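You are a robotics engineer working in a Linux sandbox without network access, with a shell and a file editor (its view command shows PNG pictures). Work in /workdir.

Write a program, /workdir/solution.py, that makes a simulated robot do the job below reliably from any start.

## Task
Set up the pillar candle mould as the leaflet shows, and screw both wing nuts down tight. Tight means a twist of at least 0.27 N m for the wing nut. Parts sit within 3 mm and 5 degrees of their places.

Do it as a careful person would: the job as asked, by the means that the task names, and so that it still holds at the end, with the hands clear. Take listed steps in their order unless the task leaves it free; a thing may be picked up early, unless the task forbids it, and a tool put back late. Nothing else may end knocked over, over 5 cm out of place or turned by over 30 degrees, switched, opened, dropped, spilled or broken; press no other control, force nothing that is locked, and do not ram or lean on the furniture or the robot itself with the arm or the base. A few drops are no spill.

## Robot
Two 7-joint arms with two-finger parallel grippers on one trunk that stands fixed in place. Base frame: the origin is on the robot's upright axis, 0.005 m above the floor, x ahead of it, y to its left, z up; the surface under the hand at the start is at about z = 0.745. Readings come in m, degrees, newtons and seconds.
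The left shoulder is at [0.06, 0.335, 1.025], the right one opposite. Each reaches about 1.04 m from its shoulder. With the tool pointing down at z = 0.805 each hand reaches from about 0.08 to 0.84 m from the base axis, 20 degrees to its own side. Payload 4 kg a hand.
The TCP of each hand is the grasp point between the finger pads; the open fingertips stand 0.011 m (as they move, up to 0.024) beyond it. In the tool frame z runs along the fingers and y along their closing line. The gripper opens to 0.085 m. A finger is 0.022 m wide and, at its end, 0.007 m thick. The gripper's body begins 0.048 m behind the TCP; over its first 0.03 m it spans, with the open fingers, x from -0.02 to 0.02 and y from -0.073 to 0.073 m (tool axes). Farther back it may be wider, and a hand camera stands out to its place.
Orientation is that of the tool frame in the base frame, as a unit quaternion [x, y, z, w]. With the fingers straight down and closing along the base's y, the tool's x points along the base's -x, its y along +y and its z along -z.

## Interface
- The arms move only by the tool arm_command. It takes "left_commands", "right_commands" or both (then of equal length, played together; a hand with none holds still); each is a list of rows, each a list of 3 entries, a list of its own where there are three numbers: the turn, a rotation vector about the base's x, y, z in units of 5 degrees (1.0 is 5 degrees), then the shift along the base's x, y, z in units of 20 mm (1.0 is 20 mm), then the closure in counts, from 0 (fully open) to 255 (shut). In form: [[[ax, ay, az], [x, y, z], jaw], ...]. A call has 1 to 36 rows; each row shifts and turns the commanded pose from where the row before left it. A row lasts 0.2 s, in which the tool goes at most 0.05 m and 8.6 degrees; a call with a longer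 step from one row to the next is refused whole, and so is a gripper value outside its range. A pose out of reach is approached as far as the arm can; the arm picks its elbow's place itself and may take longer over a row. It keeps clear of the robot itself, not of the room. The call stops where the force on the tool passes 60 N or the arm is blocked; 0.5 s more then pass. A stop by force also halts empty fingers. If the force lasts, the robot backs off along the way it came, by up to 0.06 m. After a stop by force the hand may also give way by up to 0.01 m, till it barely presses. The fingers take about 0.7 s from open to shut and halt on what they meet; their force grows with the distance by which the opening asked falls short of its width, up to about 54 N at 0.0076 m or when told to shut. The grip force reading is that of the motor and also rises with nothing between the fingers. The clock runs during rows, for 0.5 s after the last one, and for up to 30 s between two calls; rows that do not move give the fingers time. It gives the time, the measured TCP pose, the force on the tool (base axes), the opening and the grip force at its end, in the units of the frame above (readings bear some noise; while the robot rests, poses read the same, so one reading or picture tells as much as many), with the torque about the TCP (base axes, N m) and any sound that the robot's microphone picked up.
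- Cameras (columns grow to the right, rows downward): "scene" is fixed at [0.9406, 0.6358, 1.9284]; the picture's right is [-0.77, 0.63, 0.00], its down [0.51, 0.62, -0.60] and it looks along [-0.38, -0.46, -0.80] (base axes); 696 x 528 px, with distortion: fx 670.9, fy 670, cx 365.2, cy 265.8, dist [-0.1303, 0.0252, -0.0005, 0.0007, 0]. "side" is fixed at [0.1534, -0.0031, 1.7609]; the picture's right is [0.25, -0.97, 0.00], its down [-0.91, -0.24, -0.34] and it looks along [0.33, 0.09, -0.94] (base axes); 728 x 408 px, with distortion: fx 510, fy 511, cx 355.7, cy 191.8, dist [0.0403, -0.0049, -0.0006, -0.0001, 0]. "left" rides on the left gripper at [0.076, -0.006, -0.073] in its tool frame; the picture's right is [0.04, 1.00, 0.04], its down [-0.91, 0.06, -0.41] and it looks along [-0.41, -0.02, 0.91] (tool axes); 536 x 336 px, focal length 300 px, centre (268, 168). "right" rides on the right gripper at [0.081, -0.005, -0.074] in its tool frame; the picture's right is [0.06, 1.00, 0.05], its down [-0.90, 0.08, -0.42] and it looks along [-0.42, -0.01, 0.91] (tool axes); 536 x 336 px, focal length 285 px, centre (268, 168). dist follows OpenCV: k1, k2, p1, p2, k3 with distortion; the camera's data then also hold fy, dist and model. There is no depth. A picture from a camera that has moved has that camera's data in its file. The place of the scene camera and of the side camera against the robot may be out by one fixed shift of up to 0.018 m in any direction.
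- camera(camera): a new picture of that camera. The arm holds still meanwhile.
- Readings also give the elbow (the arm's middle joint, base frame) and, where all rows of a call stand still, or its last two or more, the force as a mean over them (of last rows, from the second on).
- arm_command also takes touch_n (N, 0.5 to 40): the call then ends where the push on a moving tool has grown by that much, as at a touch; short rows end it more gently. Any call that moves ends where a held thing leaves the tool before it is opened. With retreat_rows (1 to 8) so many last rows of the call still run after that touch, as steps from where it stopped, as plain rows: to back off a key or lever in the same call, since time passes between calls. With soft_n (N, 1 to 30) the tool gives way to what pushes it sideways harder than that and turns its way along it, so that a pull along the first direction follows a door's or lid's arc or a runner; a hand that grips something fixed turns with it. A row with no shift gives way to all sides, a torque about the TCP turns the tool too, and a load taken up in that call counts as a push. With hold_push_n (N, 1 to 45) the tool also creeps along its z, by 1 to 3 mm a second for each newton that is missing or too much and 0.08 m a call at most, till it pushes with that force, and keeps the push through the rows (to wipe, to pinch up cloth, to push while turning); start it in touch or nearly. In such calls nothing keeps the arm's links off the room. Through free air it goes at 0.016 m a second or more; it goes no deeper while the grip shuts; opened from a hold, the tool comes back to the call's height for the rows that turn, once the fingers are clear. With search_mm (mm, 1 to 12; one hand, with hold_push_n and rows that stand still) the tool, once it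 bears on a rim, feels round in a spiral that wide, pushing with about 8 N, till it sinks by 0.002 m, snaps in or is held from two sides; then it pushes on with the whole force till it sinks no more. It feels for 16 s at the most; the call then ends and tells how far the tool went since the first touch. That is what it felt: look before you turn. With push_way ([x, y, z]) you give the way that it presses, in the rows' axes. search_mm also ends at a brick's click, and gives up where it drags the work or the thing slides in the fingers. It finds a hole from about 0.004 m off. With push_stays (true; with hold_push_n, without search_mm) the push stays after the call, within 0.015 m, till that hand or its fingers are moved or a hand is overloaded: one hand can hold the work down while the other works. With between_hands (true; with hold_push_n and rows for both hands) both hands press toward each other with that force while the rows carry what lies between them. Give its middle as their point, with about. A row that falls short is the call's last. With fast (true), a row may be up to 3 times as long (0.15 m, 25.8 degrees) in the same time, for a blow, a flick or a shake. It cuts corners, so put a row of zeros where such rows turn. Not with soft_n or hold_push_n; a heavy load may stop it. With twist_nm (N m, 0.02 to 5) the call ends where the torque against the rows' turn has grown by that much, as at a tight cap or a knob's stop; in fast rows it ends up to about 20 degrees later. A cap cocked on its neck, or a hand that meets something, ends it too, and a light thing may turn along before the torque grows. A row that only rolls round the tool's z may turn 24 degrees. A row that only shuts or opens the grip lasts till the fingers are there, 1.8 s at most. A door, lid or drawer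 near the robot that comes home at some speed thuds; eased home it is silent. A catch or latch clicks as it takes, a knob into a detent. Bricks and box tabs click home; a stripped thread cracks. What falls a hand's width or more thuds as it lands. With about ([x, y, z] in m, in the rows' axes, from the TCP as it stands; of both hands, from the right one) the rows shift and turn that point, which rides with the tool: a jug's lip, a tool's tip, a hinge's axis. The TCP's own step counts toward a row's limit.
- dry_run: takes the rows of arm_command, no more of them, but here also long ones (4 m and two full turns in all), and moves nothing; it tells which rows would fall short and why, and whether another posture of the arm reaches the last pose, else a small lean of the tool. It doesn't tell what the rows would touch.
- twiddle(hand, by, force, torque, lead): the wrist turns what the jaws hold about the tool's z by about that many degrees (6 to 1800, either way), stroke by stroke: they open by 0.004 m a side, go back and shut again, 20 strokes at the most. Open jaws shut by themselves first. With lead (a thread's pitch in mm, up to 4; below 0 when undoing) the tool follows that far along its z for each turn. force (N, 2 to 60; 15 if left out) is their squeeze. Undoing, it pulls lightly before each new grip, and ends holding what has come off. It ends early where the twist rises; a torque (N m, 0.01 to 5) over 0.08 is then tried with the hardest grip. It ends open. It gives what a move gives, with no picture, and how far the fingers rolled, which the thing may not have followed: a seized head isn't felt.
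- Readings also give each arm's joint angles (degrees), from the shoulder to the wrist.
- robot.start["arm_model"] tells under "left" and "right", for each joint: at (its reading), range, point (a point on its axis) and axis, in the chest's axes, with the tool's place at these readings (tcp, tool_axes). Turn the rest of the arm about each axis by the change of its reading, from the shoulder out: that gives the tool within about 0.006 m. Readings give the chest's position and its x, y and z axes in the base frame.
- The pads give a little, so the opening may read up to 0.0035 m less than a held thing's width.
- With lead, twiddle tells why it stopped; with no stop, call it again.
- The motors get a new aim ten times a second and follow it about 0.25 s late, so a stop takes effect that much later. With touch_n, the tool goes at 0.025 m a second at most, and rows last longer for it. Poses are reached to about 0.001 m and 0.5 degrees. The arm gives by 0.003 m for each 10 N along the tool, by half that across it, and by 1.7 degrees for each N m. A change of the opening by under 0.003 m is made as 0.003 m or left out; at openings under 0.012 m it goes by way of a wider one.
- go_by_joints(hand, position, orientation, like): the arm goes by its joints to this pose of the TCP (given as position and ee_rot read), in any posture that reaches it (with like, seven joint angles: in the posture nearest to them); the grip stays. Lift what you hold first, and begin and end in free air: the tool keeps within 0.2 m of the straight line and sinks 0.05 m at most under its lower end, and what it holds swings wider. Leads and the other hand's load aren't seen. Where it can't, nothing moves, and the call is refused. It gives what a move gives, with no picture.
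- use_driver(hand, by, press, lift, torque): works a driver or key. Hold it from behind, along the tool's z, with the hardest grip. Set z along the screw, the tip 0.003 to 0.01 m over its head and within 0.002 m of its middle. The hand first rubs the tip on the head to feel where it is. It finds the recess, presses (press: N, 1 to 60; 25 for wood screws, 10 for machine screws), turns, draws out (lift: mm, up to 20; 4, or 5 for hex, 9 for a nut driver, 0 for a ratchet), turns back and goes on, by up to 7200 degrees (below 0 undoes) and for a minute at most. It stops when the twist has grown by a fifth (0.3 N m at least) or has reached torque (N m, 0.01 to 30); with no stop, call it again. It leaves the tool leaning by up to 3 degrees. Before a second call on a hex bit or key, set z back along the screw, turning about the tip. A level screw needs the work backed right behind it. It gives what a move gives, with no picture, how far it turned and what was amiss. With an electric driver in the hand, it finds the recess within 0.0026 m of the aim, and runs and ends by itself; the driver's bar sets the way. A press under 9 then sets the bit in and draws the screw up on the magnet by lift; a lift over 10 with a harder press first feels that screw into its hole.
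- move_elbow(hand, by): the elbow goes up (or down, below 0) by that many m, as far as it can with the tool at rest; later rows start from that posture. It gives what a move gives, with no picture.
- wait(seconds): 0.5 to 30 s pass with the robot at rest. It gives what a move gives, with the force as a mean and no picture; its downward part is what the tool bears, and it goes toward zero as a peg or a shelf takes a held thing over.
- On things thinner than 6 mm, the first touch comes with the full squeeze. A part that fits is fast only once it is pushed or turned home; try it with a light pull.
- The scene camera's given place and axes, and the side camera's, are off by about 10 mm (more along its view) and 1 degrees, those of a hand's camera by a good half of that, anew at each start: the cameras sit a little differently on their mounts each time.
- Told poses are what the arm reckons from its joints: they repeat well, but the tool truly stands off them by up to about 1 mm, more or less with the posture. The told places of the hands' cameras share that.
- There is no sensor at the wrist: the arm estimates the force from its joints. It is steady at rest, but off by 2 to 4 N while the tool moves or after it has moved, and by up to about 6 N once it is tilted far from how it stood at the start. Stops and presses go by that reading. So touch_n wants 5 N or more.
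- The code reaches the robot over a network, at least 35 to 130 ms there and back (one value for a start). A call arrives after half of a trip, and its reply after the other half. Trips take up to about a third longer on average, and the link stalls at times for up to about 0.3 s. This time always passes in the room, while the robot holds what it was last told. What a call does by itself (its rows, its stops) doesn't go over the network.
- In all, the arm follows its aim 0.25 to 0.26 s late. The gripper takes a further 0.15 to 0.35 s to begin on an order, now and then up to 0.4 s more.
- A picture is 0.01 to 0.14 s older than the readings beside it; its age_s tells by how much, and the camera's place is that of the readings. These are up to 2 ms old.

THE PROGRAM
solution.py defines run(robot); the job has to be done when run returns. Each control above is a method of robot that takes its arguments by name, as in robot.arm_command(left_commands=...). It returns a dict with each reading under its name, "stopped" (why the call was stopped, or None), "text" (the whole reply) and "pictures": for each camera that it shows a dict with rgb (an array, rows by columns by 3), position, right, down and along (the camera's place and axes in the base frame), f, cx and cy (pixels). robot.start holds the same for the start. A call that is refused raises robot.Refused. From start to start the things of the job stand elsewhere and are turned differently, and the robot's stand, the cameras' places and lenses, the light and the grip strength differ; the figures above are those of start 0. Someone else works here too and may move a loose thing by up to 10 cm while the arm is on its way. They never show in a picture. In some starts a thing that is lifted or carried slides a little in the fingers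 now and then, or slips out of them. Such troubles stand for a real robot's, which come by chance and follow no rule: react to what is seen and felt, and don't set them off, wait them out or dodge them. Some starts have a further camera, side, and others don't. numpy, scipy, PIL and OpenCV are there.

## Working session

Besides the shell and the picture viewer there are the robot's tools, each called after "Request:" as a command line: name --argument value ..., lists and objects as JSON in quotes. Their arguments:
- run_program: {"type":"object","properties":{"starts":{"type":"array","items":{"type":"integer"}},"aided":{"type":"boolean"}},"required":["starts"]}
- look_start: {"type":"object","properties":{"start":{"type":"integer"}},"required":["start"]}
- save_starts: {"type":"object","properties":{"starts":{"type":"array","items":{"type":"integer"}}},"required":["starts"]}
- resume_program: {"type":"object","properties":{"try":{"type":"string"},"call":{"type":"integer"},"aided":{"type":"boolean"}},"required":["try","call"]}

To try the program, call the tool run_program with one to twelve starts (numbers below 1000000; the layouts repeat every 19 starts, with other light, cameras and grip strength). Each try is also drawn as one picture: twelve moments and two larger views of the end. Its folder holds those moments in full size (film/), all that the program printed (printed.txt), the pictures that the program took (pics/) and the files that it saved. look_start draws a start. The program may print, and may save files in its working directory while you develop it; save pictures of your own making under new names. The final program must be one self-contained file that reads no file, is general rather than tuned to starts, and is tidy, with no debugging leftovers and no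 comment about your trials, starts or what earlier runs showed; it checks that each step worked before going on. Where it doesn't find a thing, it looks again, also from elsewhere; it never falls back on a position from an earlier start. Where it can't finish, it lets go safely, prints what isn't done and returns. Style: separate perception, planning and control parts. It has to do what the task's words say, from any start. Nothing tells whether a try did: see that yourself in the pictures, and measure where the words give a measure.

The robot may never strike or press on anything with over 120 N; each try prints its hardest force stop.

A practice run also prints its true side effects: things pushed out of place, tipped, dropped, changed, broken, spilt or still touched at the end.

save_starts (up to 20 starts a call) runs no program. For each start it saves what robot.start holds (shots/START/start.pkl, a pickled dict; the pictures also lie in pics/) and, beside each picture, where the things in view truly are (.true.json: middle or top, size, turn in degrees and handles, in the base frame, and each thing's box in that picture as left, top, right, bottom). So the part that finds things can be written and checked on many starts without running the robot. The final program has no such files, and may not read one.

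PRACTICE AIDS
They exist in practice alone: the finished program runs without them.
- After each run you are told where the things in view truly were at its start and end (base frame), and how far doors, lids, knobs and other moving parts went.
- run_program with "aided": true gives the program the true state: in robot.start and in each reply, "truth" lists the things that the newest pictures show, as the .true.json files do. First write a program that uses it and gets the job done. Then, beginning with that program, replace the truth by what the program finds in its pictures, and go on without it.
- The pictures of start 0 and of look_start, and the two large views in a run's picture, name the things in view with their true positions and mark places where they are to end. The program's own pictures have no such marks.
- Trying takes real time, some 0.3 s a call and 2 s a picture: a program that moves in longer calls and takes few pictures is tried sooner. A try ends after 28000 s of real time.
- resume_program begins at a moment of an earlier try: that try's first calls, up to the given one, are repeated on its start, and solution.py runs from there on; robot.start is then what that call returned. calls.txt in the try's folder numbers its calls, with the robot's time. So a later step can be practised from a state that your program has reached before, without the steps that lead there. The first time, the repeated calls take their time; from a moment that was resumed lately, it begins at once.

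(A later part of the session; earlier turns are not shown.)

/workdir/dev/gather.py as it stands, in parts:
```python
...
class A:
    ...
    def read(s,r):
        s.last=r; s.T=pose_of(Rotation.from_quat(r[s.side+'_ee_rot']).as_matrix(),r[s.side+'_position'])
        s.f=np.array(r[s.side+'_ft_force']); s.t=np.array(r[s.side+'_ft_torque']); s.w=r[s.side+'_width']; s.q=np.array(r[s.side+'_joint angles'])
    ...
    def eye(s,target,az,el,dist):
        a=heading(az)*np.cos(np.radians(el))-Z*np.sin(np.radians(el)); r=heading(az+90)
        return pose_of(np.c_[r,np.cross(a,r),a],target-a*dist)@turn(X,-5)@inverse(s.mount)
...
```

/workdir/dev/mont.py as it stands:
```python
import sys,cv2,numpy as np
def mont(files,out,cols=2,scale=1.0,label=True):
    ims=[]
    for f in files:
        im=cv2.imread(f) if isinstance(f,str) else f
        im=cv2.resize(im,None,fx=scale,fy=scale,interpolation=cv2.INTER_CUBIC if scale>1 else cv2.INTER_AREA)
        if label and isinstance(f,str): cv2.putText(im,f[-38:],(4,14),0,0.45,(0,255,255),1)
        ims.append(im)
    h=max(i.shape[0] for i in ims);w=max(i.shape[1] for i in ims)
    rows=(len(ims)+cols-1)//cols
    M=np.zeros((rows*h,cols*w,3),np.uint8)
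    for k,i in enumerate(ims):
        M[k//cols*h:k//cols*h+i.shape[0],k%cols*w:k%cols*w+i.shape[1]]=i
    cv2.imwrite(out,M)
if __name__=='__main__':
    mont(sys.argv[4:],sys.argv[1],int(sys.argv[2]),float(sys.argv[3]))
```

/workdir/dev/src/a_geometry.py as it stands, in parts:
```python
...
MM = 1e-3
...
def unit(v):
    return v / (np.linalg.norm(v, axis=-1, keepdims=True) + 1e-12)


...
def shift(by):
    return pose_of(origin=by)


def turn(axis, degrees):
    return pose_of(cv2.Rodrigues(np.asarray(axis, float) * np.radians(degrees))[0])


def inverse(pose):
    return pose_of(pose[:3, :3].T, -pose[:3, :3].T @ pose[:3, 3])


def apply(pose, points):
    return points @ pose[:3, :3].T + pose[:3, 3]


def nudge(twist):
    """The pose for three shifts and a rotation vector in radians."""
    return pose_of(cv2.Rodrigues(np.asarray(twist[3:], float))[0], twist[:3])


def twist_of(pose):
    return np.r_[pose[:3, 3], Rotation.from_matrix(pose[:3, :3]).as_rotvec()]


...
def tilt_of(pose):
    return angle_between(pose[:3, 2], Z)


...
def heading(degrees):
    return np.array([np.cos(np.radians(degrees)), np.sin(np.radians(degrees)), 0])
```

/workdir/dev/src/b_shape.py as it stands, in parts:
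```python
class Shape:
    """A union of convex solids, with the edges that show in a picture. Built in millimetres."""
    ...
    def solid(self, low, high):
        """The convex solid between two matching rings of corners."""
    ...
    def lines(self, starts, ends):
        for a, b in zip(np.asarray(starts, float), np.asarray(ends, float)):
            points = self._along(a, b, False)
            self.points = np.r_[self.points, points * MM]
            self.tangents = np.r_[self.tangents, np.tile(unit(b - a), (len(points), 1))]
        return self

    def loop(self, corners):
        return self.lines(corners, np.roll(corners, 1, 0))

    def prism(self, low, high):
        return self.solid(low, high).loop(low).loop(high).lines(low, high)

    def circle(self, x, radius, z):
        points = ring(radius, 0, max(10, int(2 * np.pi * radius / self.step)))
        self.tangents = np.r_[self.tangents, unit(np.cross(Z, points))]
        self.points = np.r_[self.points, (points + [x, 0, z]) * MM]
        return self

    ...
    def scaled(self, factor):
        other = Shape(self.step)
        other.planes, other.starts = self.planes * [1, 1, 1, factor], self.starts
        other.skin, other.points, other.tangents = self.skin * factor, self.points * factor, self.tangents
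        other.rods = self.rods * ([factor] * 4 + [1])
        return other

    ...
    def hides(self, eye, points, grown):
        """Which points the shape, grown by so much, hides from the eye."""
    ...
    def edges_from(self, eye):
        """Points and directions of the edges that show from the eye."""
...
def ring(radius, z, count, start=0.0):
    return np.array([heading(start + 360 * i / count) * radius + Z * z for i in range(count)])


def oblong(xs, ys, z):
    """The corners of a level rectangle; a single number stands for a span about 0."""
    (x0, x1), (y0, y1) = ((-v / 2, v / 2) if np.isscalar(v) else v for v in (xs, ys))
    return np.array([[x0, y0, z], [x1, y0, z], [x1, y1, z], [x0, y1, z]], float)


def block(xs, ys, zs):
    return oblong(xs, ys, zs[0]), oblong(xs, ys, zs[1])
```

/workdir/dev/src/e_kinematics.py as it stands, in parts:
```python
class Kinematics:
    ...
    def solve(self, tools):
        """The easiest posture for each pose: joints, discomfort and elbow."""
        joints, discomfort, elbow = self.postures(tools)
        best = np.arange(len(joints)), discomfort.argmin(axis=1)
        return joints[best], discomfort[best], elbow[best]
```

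View /workdir/view/a.png

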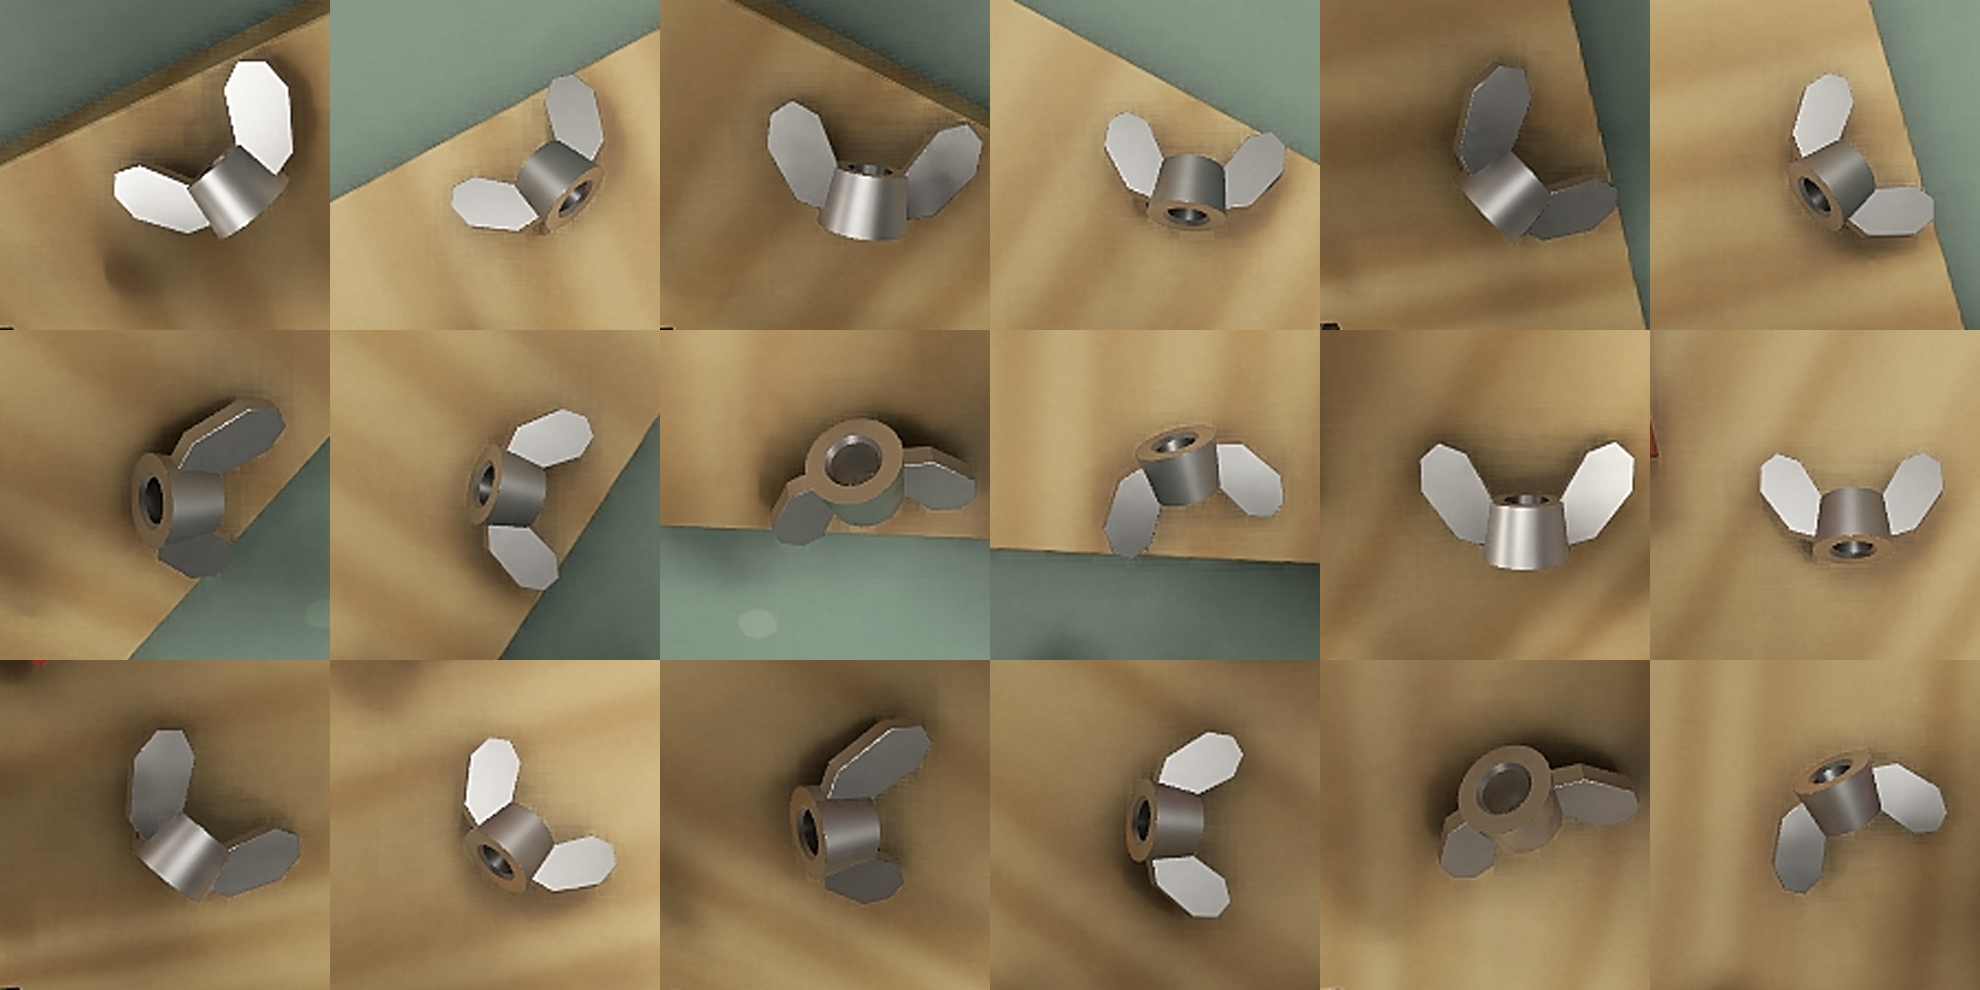

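```bash
cd /workdir; cat > dev/src/d1_fit.py <<'E'
# ======================================================================
# Perception: shapes are fitted to the edges in the hand cameras' pictures
# ======================================================================

class Belief:
    """A pose that pictures may correct, with the doubt about it in its own axes (mm, degrees)."""

    def __init__(self, pose, place=50.0, angle=50.0):
        self.pose, self.prior = pose.copy(), pose.copy()
        self.doubt = np.r_[np.broadcast_to(place, 3) * MM, np.radians(np.broadcast_to(angle, 3))]


@dataclass(eq=False)
class Body:
    """A thing at rest in the base frame, or in the frame of the hand that holds it."""
    kind: str
    shape: Shape
    belief: Belief
    holder: str = None

    @property
    def pose(self):
        return self.belief.pose

    @property
    def middle(self):
        return apply(self.pose, self.shape.middle)

    def at(self, pose, holder=None):
        return Body(self.kind, self.shape, Belief(pose), holder)


class View:
    """A picture of a hand's camera, with where both hands stood."""

    def __init__(self, picture, side, mount, stances, widths):
        self.rgb, self.side, self.mount, self.stances = picture["rgb"], side, mount, dict(stances)
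        self.focal, self.centre = picture["f"], np.array([picture["cx"], picture["cy"]]) - 0.5
        self.grippers = [Body("hand", gripper_shape(round(width / MM * 2) / 2), Belief(np.eye(4)), hand)
                         for hand, width in widths.items()]
        self.width = widths[side]

    @property
    def pose(self):
        return self.stances[self.side].pose @ self.mount.pose

    def pose_of(self, body):
        return self.stances[body.holder].pose @ body.pose if body.holder else body.pose

    def project(self, points):
        local = apply(inverse(self.pose), points)
        depth = np.maximum(local[..., 2], 1e-3)
        return local[..., :2] / depth[..., None] * self.focal + self.centre, depth

    def frames(self, pixels, margin=3):
        return ((pixels > margin) & (pixels < np.array(self.rgb.shape[1::-1]) - 1 - margin)).all(axis=-1)

    def shows(self, points, others=(), grippers=True):
        """Which points are in the picture and not behind the other bodies."""
        shown = self.frames(self.project(points)[0])
        for other in list(others) + (self.grippers if grippers else []):
            local = inverse(self.pose_of(other))
            shown[shown] = ~other.shape.hides(apply(local, self.pose[:3, 3]), apply(local, points[shown]),
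                                              (0.7 if other.kind == "hand" else 0.3) * MM)
        return shown

    def outline(self, body, others=()):
        """The body's edge points that show: places, pixels and the edges' normals in the picture."""
        pose = self.pose_of(body)
        points, tangents = body.shape.edges_from(apply(inverse(pose), self.pose[:3, 3]))
        points, tangents = apply(pose, points), tangents @ pose[:3, :3].T
        pixels, depth = self.project(points)
        along = self.project(points + tangents * 1e-4)[0] - pixels
        shown = np.linalg.norm(along, axis=1) * depth / self.focal > 0.3e-4
        shown &= self.shows(points, [o for o in others if o is not body], body.kind != "pads")
        return points[shown], pixels[shown], unit(along[shown]) @ np.array([[0, 1], [-1, 0]])

    def find_edges(self, pixels, normals, reach):
        """For each pixel the way along its normal to the likeliest edge, and that edge's clarity (0 to 1)."""
        if not len(pixels):
            return np.zeros(0), np.zeros(0)
        steps = np.arange(-reach - 1.5, reach + 1.6, 0.5)
        places = pixels[:, None] + steps[:, None] * normals[:, None]
        sideways = (normals @ np.array([[0, 1.5], [-1.5, 0]]))[:, None]
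        profile = sum(sample(smoothed(self), places + k * sideways) for k in (-1, 0, 1)) / 3
        slope = np.linalg.norm(profile[:, 4:] - profile[:, :-4], axis=2)
        before, here, after = slope[:, :-2], slope[:, 1:-1], slope[:, 2:]
        offsets = steps[3:-3] + 0.25 * (after - before) / np.maximum(2 * here - before - after, 1e-6)
        floor = 4 + 0.06 * profile.mean(axis=(1, 2))[:, None]
        clarity = np.where((here >= before) & (here > after), np.clip(1 - floor / (here + 1e-6), 0, 1), 0)
        merit = clarity * here ** 0.3 * np.exp(-1.5 * (steps[3:-3] / reach) ** 2)
        best = np.arange(len(pixels)), merit.argmax(axis=1)
        return np.where(clarity[best] > 0, offsets[best], 0), clarity[best]


@lru_cache(maxsize=12)
def smoothed(view):
    return cv2.GaussianBlur(view.rgb.astype(np.float32), (0, 0), 0.6)


def sample(image, pixels):
    return cv2.remap(image, pixels.astype(np.float32), None, cv2.INTER_LINEAR, borderMode=cv2.BORDER_REPLICATE)


def fit(sightings, free, others=(), reaches=(8, 5, 3, 2, 2), sized=None):
    """Moves the free beliefs until the bodies' edges lie on those in the pictures.

    sightings are pairs of a view and a body. The body given as sized may also grow or
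    shrink; the factor by which it did is returned.
    """
    column = {id(belief): 6 * i for i, belief in enumerate(free)}
    count, growth = 6 * len(free) + 1, 1.0
    for reach in reaches:
        rows, misses, weights = [], [], []
        for view, body in sightings:
            points, pixels, normals = view.outline(body, others)
            miss, clarity = view.find_edges(pixels, normals, reach)
            depth = view.project(points)[1]
            pull = np.c_[normals * view.focal, -((pixels - view.centre) * normals).sum(axis=1)]
            pull = pull / depth[:, None] @ view.pose[:3, :3].T
            links = [(view.stances[view.side], view.stances[view.side].pose, -1), (view.mount, view.pose, -1),
                     (body.belief, view.pose_of(body), 1)]
            if body.holder:
                links.append((view.stances[body.holder], view.stances[body.holder].pose, 1))
            row = np.zeros((len(points), count))
            for belief, pose, sign in links:
                if id(belief) in column:
                    at = column[id(belief)]
                    row[:, at:at + 3] += sign * pull @ pose[:3, :3]
                    row[:, at + 3:at + 6] += sign * np.cross(points - pose[:3, 3], pull) @ pose[:3, :3]
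            if body is sized:
                row[:, -1] = ((points - body.pose[:3, 3]) * pull).sum(axis=1)
            rows.append(row)
            misses.append(miss)
            weights.append(clarity * min(1.0, 120 / (len(points) + 1)))
        rows, misses, weights = np.vstack(rows), np.concatenate(misses), np.concatenate(weights)
        stiffness = np.concatenate([belief.doubt for belief in free] + [[0.05]]) ** -2
        drift = np.concatenate([twist_of(inverse(belief.prior) @ belief.pose) for belief in free] + [[0]])
        change = np.zeros(count)
        for spread in np.geomspace(reach, max(0.5, reach / 5), 5):
            trust = weights / (1 + ((misses - rows @ change) / spread) ** 2) ** 1.5
            change = np.linalg.solve((rows.T * trust) @ rows + np.diag(stiffness),
                                     (rows.T * trust) @ misses - stiffness * drift)
        for i, belief in enumerate(free):
            belief.pose = belief.pose @ nudge(change[6 * i:6 * i + 6])
        if sized:
            sized.shape = sized.shape.scaled(1 + change[-1])
            growth *= 1 + change[-1]
    return growth


def agreement(views, body, others=()):
    """The share of the body's visible edges that the pictures bear out."""
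    found = total = 0.0
    for view in views:
        _, pixels, normals = view.outline(body, others)
        miss, clarity = view.find_edges(pixels, normals, 3)
        found += (np.minimum(1, 2 * clarity) * np.exp(-0.5 * miss ** 2)).sum()
        total += len(miss)
    return found / (total + 10)


E
cat > dev/dims.py <<'E'
import sys,pickle,json,os
sys.path.insert(0,'/workdir/dev')
for f in ('a_geometry','b_shape','d1_fit'): exec(open(f'/workdir/dev/src/{f}.py').read())
from mont import mont
np.set_printoptions(precision=2,suppress=True,linewidth=200)
D=dict(base=dict(L=170,W=96,t=10,fx=66,fy=72,ix=47,iy=53,jx=46,jy=52,fh=17,rr=21.7,px=63,hr=10,hh=14,pr=7.5,ph=111,sr=3.9,sh=129.5,tr=3,th=131),
 half=dict(x=22,y=50,h=100,c=1.2,ch=96,r=19,lx=28,lz=45,lz0=42,bx=22),
 pin=dict(r=21,t=2,pr=2,ph=114,h=118,tr=1),
 band=dict(x=51,y=57,h=22,ix=45,iy=51),
 bar=dict(x=152,y=20,h=10,px=63,r=5.5,r0=3.7),
 nut=dict(r0=8,r1=6.6,h=11,b0=4.3,b1=4.2,t=3,x0=6.3,z0=11,x1=10.7,z1=19.9,x2=16.2,z2=22,x3=19.5,z3=19.4,x4=19.3,z4=13.2,x5=13.7,z5=5.5,x6=7.4,z6=3.6))
if os.path.exists('/workdir/dev/dims.json'):
    for k,v in json.load(open('/workdir/dev/dims.json')).items(): D[k].update(v)
class N:
    def __init__(s,d): s.__dict__.update(d)
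def build(kind,d):
    d=N(d)
    if kind=='base':
        s=Shape(3.07).prism(*block(d.L,d.W,(0,d.t)))
        for k in (-1,1):
            s.solid(*block(sorted((k*d.ix/2,k*d.fx/2)),d.fy,(d.t,d.fh))).solid(*block(d.fx,sorted((k*d.iy/2,k*d.fy/2)),(d.t,d.fh)))
            s.solid(ring(d.hr,d.t,12)+X*k*d.px,ring(d.hr,d.hh,12)+X*k*d.px)
            s.rod(k*d.px,(d.pr,d.pr),(d.hh,d.ph)).circle(k*d.px,d.pr,d.ph).rod(k*d.px,(d.sr,d.sr),(d.ph,d.sh)).circle(k*d.px,d.tr,d.th)
        s.loop(oblong(d.fx,d.fy,d.fh)).loop(oblong(d.fx,d.fy,d.t)).loop(oblong(d.ix,d.iy,d.fh)).loop(oblong(d.jx,d.jy,d.t)).circle(0,d.rr,d.t)
    if kind=='half':
        s=Shape(3.07)
        arc=np.array([heading(a)*d.r for a in np.linspace(-90,90,13)])
        def rim(x,y,z): return np.array([[0,-y/2,z],[x,-y/2,z],[x,y/2,z],[0,y/2,z]])
        for a,b in zip(arc[:-1],arc[1:]):
            q=np.array([a,[d.x-d.c,a[1],0],[d.x-d.c,b[1],0],b]); s.solid(q,q+Z*d.h)
        for k in(-1,1):
            s.solid(*block((0,d.x),sorted((k*d.r,k*d.y/2)),(0,d.ch))).solid(*block((0,d.x-d.c),sorted((k*d.r,k*(d.y/2-d.c))),(0,d.h)))
        s.solid(*block((d.r,d.x),d.y,(0,d.ch))).solid(oblong((d.r,d.bx),d.y,0),oblong((d.r,d.lx),d.y,d.lz))
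        for r in (rim(d.x-d.c,d.y-2*d.c,d.h),rim(d.x,d.y,d.ch),rim(d.bx,d.y,0),arc,arc+Z*d.h): s.lines(r[:-1],r[1:])
        s.loop(oblong((d.x,d.lx),d.y,d.lz))
        for k in(-1,1):
            y=k*d.y/2; s.lines([[0,y,0],[0,k*d.r,0],[d.x,y,d.lz],[d.bx,y,0]],[[0,y,d.ch],[0,k*d.r,d.h],[d.x,y,d.ch],[d.lx,y,d.lz]])
    if kind=='pin':
        s=Shape(2.07).rod(0,(d.r,d.r),(0,d.t)).circle(0,d.r,d.t).rod(0,(d.pr,d.pr),(d.t,d.ph)).rod(0,(d.pr,d.tr),(d.ph,d.h)).circle(0,d.tr,d.h)
    if kind=='band':
        s=Shape(3.07)
        for k in (-1,1):
            s.solid(*block(sorted((k*d.ix/2,k*d.x/2)),d.y,(0,d.h))).solid(*block(d.x,sorted((k*d.iy/2,k*d.y/2)),(0,d.h)))
        for z in (0,d.h): s.loop(oblong(d.x,d.y,z)).loop(oblong(d.ix,d.iy,z))
        s.lines(*block(d.x,d.y,(0,d.h)))
    if kind=='bar':
        s=Shape(3.07).prism(*block(d.x,d.y,(0,d.h))).circle(0,d.r0,d.h).circle(d.px,d.r,d.h).circle(-d.px,d.r,d.h)
    if kind=='nut':
        s=Shape(1.37).rod(0,(d.r0,d.r1),(0,d.h)).circle(0,d.r0,0).circle(0,d.r1,d.h).circle(0,d.b0,0).circle(0,d.b1,d.h)
        for k in(-1,1):
            w=np.array([[k*getattr(d,f'x{i}'),0,getattr(d,f'z{i}')] for i in range(7)]); s.prism(w-Y*d.t/2,w+Y*d.t/2)
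    return s
def tipof(w): return 11+np.sqrt(57.15**2-(w/2-5)**2)-43.1
@lru_cache(None)
def gripper_shape(w):
    s=Shape(5); t=tipof(w)
    for k in(-1,1):
        s.solid(*block(23,sorted((k*w/2,k*(w/2+8))),(t-38,t+.5)))
        s.solid(oblong(40,sorted((k*5,k*66)),-78),oblong(30,sorted((k*(w/2+1),k*(w/2+32))),t-38))
    return s
def told(l):
    r=l['reply'];c=l['pic']
    T=pose_of(Rotation.from_quat(r[l['side']+'_ee_rot']).as_matrix(),r[l['side']+'_position'])
    C=pose_of(Rotation.from_matrix(np.c_[c['right'],c['down'],c['along']]).as_matrix(),c['position'])
    return T,C
def load(path):
    d=pickle.load(open(path,'rb')); mounts={}; views=[]
    for h in('left','right'):
        M=np.array([inverse(told(l)[0])@told(l)[1] for l in d['log'] if l['side']==h])
        mounts[h]=Belief(pose_of(Rotation.from_matrix(M[:,:3,:3]).mean().as_matrix(),M[:,:3,3].mean(0)),5,0.7)
    for l in d['log']:
        h=l['side']; v=View(l['pic'],h,mounts[h],{h:Belief(told(l)[1]@inverse(mounts[h].prior),0.4,0.06)},{h:l['reply'][h+'_width']}); v.tag=l['tag']; v.log=l; views.append(v)
    return d,mounts,views
def draw(v,bodies,k=3,pad=20,size=None):
    px=[v.outline(b)[1] for b in bodies]; P=np.vstack(px)
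    if not len(P): return np.zeros((10,10,3),'u1')
    lo=np.maximum(P.min(0)-pad,0).astype(int); hi=np.minimum(P.max(0)+pad,[535,335]).astype(int)
    if size: k=size/(hi-lo).max()
    im=cv2.resize(np.ascontiguousarray(v.rgb[lo[1]:hi[1],lo[0]:hi[0],::-1]),None,fx=k,fy=k,interpolation=cv2.INTER_CUBIC)
    for p in (P-lo+0.5)*k-0.5: cv2.circle(im,(int(p[0]*16),int(p[1]*16)),14,(0,255,0),-1,cv2.LINE_AA,4)
    return im
NAME={'base':'mould base','half':'mould half','pin':'wick pin','band':'clamp band','bar':'top bar','nut':'wing nut'}
def fitdims(kind,sets,fixed=(),reach=3):
    """sets: list of (views, body, scale)"""
    keys=[k for k in D[kind] if k not in fixed]; n=len(keys); rows=[];ms=[];ws=[]
    S0=build(kind,D[kind]); S=[build(kind,{**D[kind],k:D[kind][k]+1e-4}) for k in keys]
    for j,(views,b,sc) in enumerate(sets):
        for v in views:
            P,px,nr=v.outline(b); 
            if not len(P): continue
            m,c=v.find_edges(px,nr,reach); row=np.zeros((len(P),n+6*len(sets)))
            for i,s in enumerate(S):
                q=v.outline(Body(kind,s.scaled(sc),b.belief))[1]; dd,ix=cKDTree(q).query(px)
                row[:,i]=np.where(dd<3e-3,((q[ix]-px)*nr).sum(1)/1e-4,0)
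            for i in range(6):
                e=np.zeros(6); e[i]=1e-6; row[:,n+6*j+i]=((v.project(apply(b.pose@nudge(e)@inverse(b.pose),P))[0]-px)*nr).sum(1)/1e-6
            rows.append(row);ms.append(m);ws.append(c)
    R,m,w=np.vstack(rows),np.concatenate(ms),np.concatenate(ws); x=np.zeros(R.shape[1])
    st=np.r_[np.full(n,10.),np.concatenate([b.belief.doubt**-2 for _,b,_ in sets])]
    for sp in np.geomspace(reach,max(.6,reach/4),5):
        t=w/(1+((m-R@x)/sp)**2)**1.5; x=np.linalg.solve((R.T*t)@R+np.diag(st),(R.T*t)@m)
    for i,k in enumerate(keys): D[kind][k]+=x[i]
    S0=build(kind,D[kind])
    for j,(views,b,sc) in enumerate(sets): b.shape=S0.scaled(sc); b.belief.pose=b.pose@nudge(x[n+6*j:n+6*j+6])
def show(kind): print(kind,{k:round(float(v),2) for k,v in D[kind].items()})
def calibrated(path):
    d,mounts,views=load(path); T=d['start']['truth']; t=[t for t in T if t['name']=='mould base'][0]; sc=t['size'][0]/0.170
    b=Body('base',build('base',D['base']).scaled(sc),Belief(shift(t['centre'][:2]+[t['foot_top_z'][0]])@turn(Z,t['yaw']),50,[.05,.05,50]))
    V=[v for v in views if v.tag=='base']
    fit([(v,b) for v in V],list(mounts.values()),reaches=(16,12,8,5,3))
    free=list(mounts.values())+[b.belief]+[v.stances[v.side] for v in V]
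    fit([(v,b) for v in V],free,reaches=(4,3,2))
    return N(dict(T=T,t=t,sc=sc,b=b,V=V,free=free,views=views,mounts=mounts))
E
cat > /tmp/t.py <<'E'
exec(open('/workdir/dev/dims.py').read())
R=[calibrated(f'runs/006_start{s}/log.pkl') for s in (27,23)]
for it in range(8):
    fitdims('base',[(r.V,r.b,r.sc) for r in R],fixed=('L','hr','hh'),reach=5 if it<3 else 2.5)
    for r in R: r.sc*=fit([(v,r.b) for v in r.V],r.free,reaches=(3,2),sized=r.b)
show('base')
for r in R:
    print(r.sc,r.sc*170,r.t,r.b.pose[:3,3]*1000,agreement(r.V,r.b))
    for m in r.mounts.values(): e=twist_of(inverse(m.prior)@m.pose); print(e[:3]*1000,np.degrees(e[3:]))
    print(np.array([twist_of(inverse(m.prior)@m.pose) for m in r.free[3:]]).std(0)*([1000]*3+[57.3]*3))
json.dump(D,open('dev/dims.json','w'))
r=R[0]; mont([draw(v,[r.b],size=900) for v in r.V[8:12]],'view/a.png',2)
E
time python3 /tmp/t.py
```

```text
base {'L': 170.0, 'W': 96.09, 't': 10.38, 'fx': 60.67, 'fy': 74.85, 'ix': 55.93, 'iy': 54.74, 'jx': 40.4, 'jy': 51.42, 'fh': 17.78, 'rr': 22.27, 'px': 62.31, 'hr': 10.0, 'hh': 14.0, 'pr': 7.45, 'ph': 110.8, 'sr': 3.93, 'sh': 129.5, 'tr': 2.97, 'th': 129.95}
0.9583248756321514 162.91522885746573 {'name': 'mould base', 'centre': [0.518, -0.137, 0.822], 'size': [0.166, 0.094, 0.128], 'yaw': 160.0, 'tilt': 0, 'foot_top_z': [0.758, 0.886]} [ 518.57 -138.23  760.51] 0.7992258889606446
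[ 0.08  0.26 -2.49] [-0.12 -0.34  0.39]
[-7.81  0.23  3.29] [ 0.28  0.13 -0.44]
[0.3  0.38 0.11 0.02 0.02 0.  ]
1.036008506857811 176.12144616582788 {'name': 'mould base', 'centre': [0.464, -0.015, 0.824], 'size': [0.174, 0.098, 0.134], 'yaw': -151.0, 'tilt': 0, 'foot_top_z': [0.757, 0.891]} [464.23 -14.83 757.89] 0.8271766416597898
[-0.62  0.05  1.29] [ 0.42 -0.11 -0.06]
[-2.72 -2.8   2.15] [-0.17 -0.12  0.24]
[0.18 0.22 0.1  0.01 0.01 0.  ]
real	0m18.710s
user	0m23.666s
sys	0m0.422s
```

View /workdir/view/a.png

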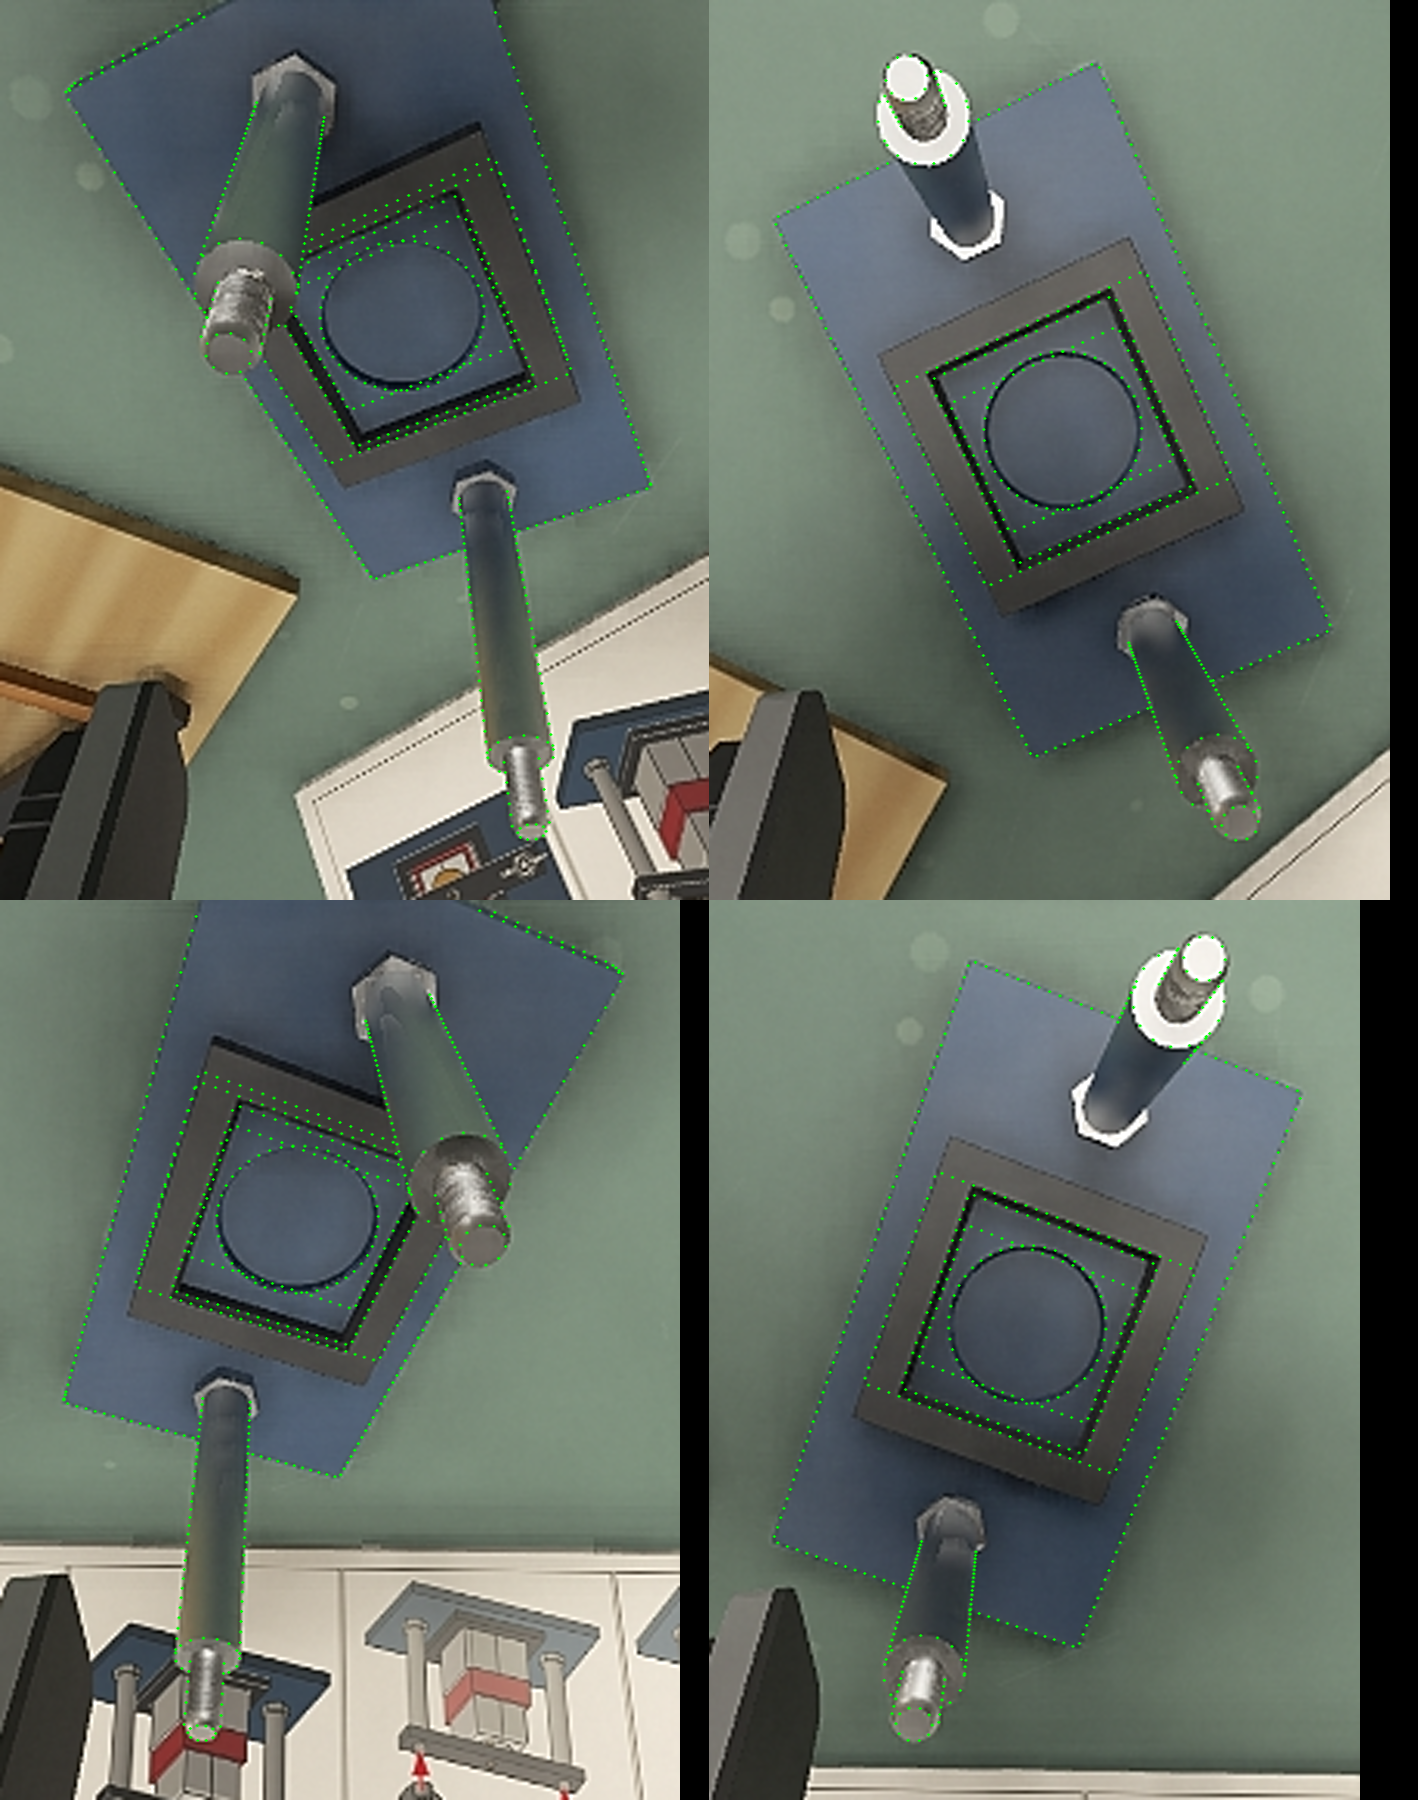

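```bash
cd /workdir; export OMP_NUM_THREADS=1 OPENBLAS_NUM_THREADS=1; cat > /tmp/t.py <<'E'
exec(open('/workdir/dev/dims.py').read())
D['base'].update(fx=81,fy=75,ix=60,iy=54,jx=57,jy=51,sh=129,th=131)
D['half'].update(bx=28,lx=28)
R=[calibrated(f'runs/006_start{s}/log.pkl') for s in (27,23)]
for it in range(8):
    fitdims('base',[(r.V,r.b,r.sc) for r in R],fixed=('L','hr','hh','sh'),reach=3 if it<2 else 2)
    for r in R: fit([(v,r.b) for v in r.V],r.free,reaches=(2,))
show('base')
for r in R:
    print(r.t,r.b.pose[:3,3]*1000,agreement(r.V,r.b))
    for m in r.mounts.values(): e=twist_of(inverse(m.prior)@m.pose); print(e[:3]*1000,np.degrees(e[3:]))
    print(np.array([twist_of(inverse(m.prior)@m.pose) for m in r.free[3:]]).std(0)*([1000]*3+[57.3]*3))
ims=[]
for kind in ('half','pin','band','bar','nut'):
    sets=[]
    for r in R:
        for t in r.T:
            if t['name']!=NAME[kind]: continue
            S=build(kind,D[kind]).scaled(r.sc); V=[v for v in r.views if v.tag==kind and np.linalg.norm(v.project(np.array(t['centre']))[0]-[268,168])<60]
            best=None
            for sg in (-1,1):
              for ax in ([X,Y] if kind=='bar' else [X]):
                b=Body(kind,S,Belief(shift(t['centre'])@turn(Z,t['yaw'])@turn(ax,sg*t['tilt'])@shift(-S.middle),50,[.05,.05,5] if t['tilt']==0 else 10))
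                fit([(v,b) for v in V],[b.belief],reaches=(5,3,3)); a=agreement(V,b)
                if best is None or a>best[0]: best=(a,b,sg)
            best[1].t=t; sets.append((V,best[1],r.sc))
    for it in range(9):
        fitdims(kind,sets,fixed=('lz0',),reach=[9,7,5,4,3,2,2,2,2][it] if kind in('half','band','bar','pin') else 2.5)
        for V,b,_ in sets: fit([(v,b) for v in V],[b.belief]+[v.stances[v.side] for v in V],reaches=(2,))
    show(kind)
    for V,b,_ in sets: print('  ',len(V),round(agreement(V,b),2),b.middle*1000-np.array(b.t['centre'])*1000,round(tilt_of(b.pose),1),b.t['tilt'],round(np.degrees(np.arctan2(b.pose[1,0],b.pose[0,0])),1),b.t['yaw'])
    V,b,_=sets[0]; ims+=[draw(V[i],[b],size=470,pad=8) for i in ((0,2,3,4) if kind=='half' else (2,3))]
json.dump(D,open('dev/dims.json','w'))
mont(ims,'view/a.png',4)
E
time python3 /tmp/t.py
```

```text
base {'L': 170.0, 'W': 95.93, 't': 10.34, 'fx': 80.49, 'fy': 74.5, 'ix': 60.5, 'iy': 54.55, 'jx': 57.35, 'jy': 51.31, 'fh': 18.03, 'rr': 22.24, 'px': 62.22, 'hr': 10.0, 'hh': 14.0, 'pr': 7.44, 'ph': 110.54, 'sr': 3.93, 'sh': 129.0, 'tr': 2.96, 'th': 129.64}
{'name': 'mould base', 'centre': [0.518, -0.137, 0.822], 'size': [0.166, 0.094, 0.128], 'yaw': 160.0, 'tilt': 0, 'foot_top_z': [0.758, 0.886]} [ 518.61 -138.28  759.59] 0.8594394047727023
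[ 0.16  0.59 -5.94] [-0.13 -0.36  0.41]
[-7.91  0.59 -0.17] [ 0.27  0.11 -0.42]
[0.3  0.39 0.11 0.02 0.02 0.  ]
{'name': 'mould base', 'centre': [0.464, -0.015, 0.824], 'size': [0.174, 0.098, 0.134], 'yaw': -151.0, 'tilt': 0, 'foot_top_z': [0.757, 0.891]} [464.25 -14.81 758.92] 0.8927734938067894
[-0.62 -0.24  3.86] [ 0.41 -0.1  -0.08]
[-2.69 -3.04  4.67] [-0.18 -0.11  0.23]
[0.18 0.22 0.1  0.01 0.01 0.  ]
half {'x': 22.06, 'y': 50.1, 'h': 99.57, 'c': 1.27, 'ch': 96.32, 'r': 17.99, 'lx': 28.29, 'lz': 44.42, 'lz0': 42.0, 'bx': 27.89}
   5 0.81 [-0.17 -0.63  0.36] 0.0 0 -48.5 -48.0
   6 0.85 [-0.12 -0.63  0.6 ] 0.0 0 -97.8 -98.0
   6 0.84 [0.8  0.33 0.84] 0.0 0 12.7 13.0
   4 0.81 [ 0.03 -0.07  1.01] 0.0 0 144.8 145.0
pin {'r': 21.13, 't': 3.11, 'pr': 1.92, 'ph': 113.46, 'h': 117.42, 'tr': 0.67}
   6 0.93 [-0.45 -0.85  0.37] 0.0 0 50.0 50.0
   6 0.94 [-0.01 -0.13  0.16] 0.0 0 -9.0 -9.0
band {'x': 51.51, 'y': 57.34, 'h': 20.54, 'ix': 45.34, 'iy': 51.17}
   6 0.93 [ 0.48 -1.44 -0.4 ] 0.0 0 147.2 147.0
   6 0.92 [ 0.16 -0.03  0.8 ] 0.0 0 76.1 76.0
bar {'x': 151.72, 'y': 19.92, 'h': 9.37, 'px': 62.11, 'r': 5.68, 'r0': 3.86}
   6 0.87 [ 0.1  -1.47 -0.4 ] 0.0 0 86.2 86.0
   3 0.83 [-0.25  0.28  0.41] 6.6 7 -156.9 -157.0
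nut {'r0': 8.51, 'r1': 6.98, 'h': 11.09, 'b0': 5.01, 'b1': 4.22, 't': 3.38, 'x0': 6.66, 'z0': 12.01, 'x1': 11.06, 'z1': 19.98, 'x2': 16.0, 'z2': 21.88, 'x3': 19.47, 'z3': 19.08, 'x4': 19.48, 'z4': 13.2, 'x5': 13.04, 'z5': 4.03, 'x6': 7.94, 'z6': 2.53}
   10 0.82 [ 0.89 -0.46 -0.28] 113.8 114 -142.5 -143.0
   10 0.82 [ 0.82 -1.12 -0.47] 113.8 114 -133.8 -134.0
   10 0.81 [-0.6   0.32  0.91] 113.6 114 82.6 82.0
   5 0.84 [-0.61 -0.21  0.28] 93.2 93 13.1 13.0
real	0m28.085s
user	0m27.783s
sys	0m0.226s
```

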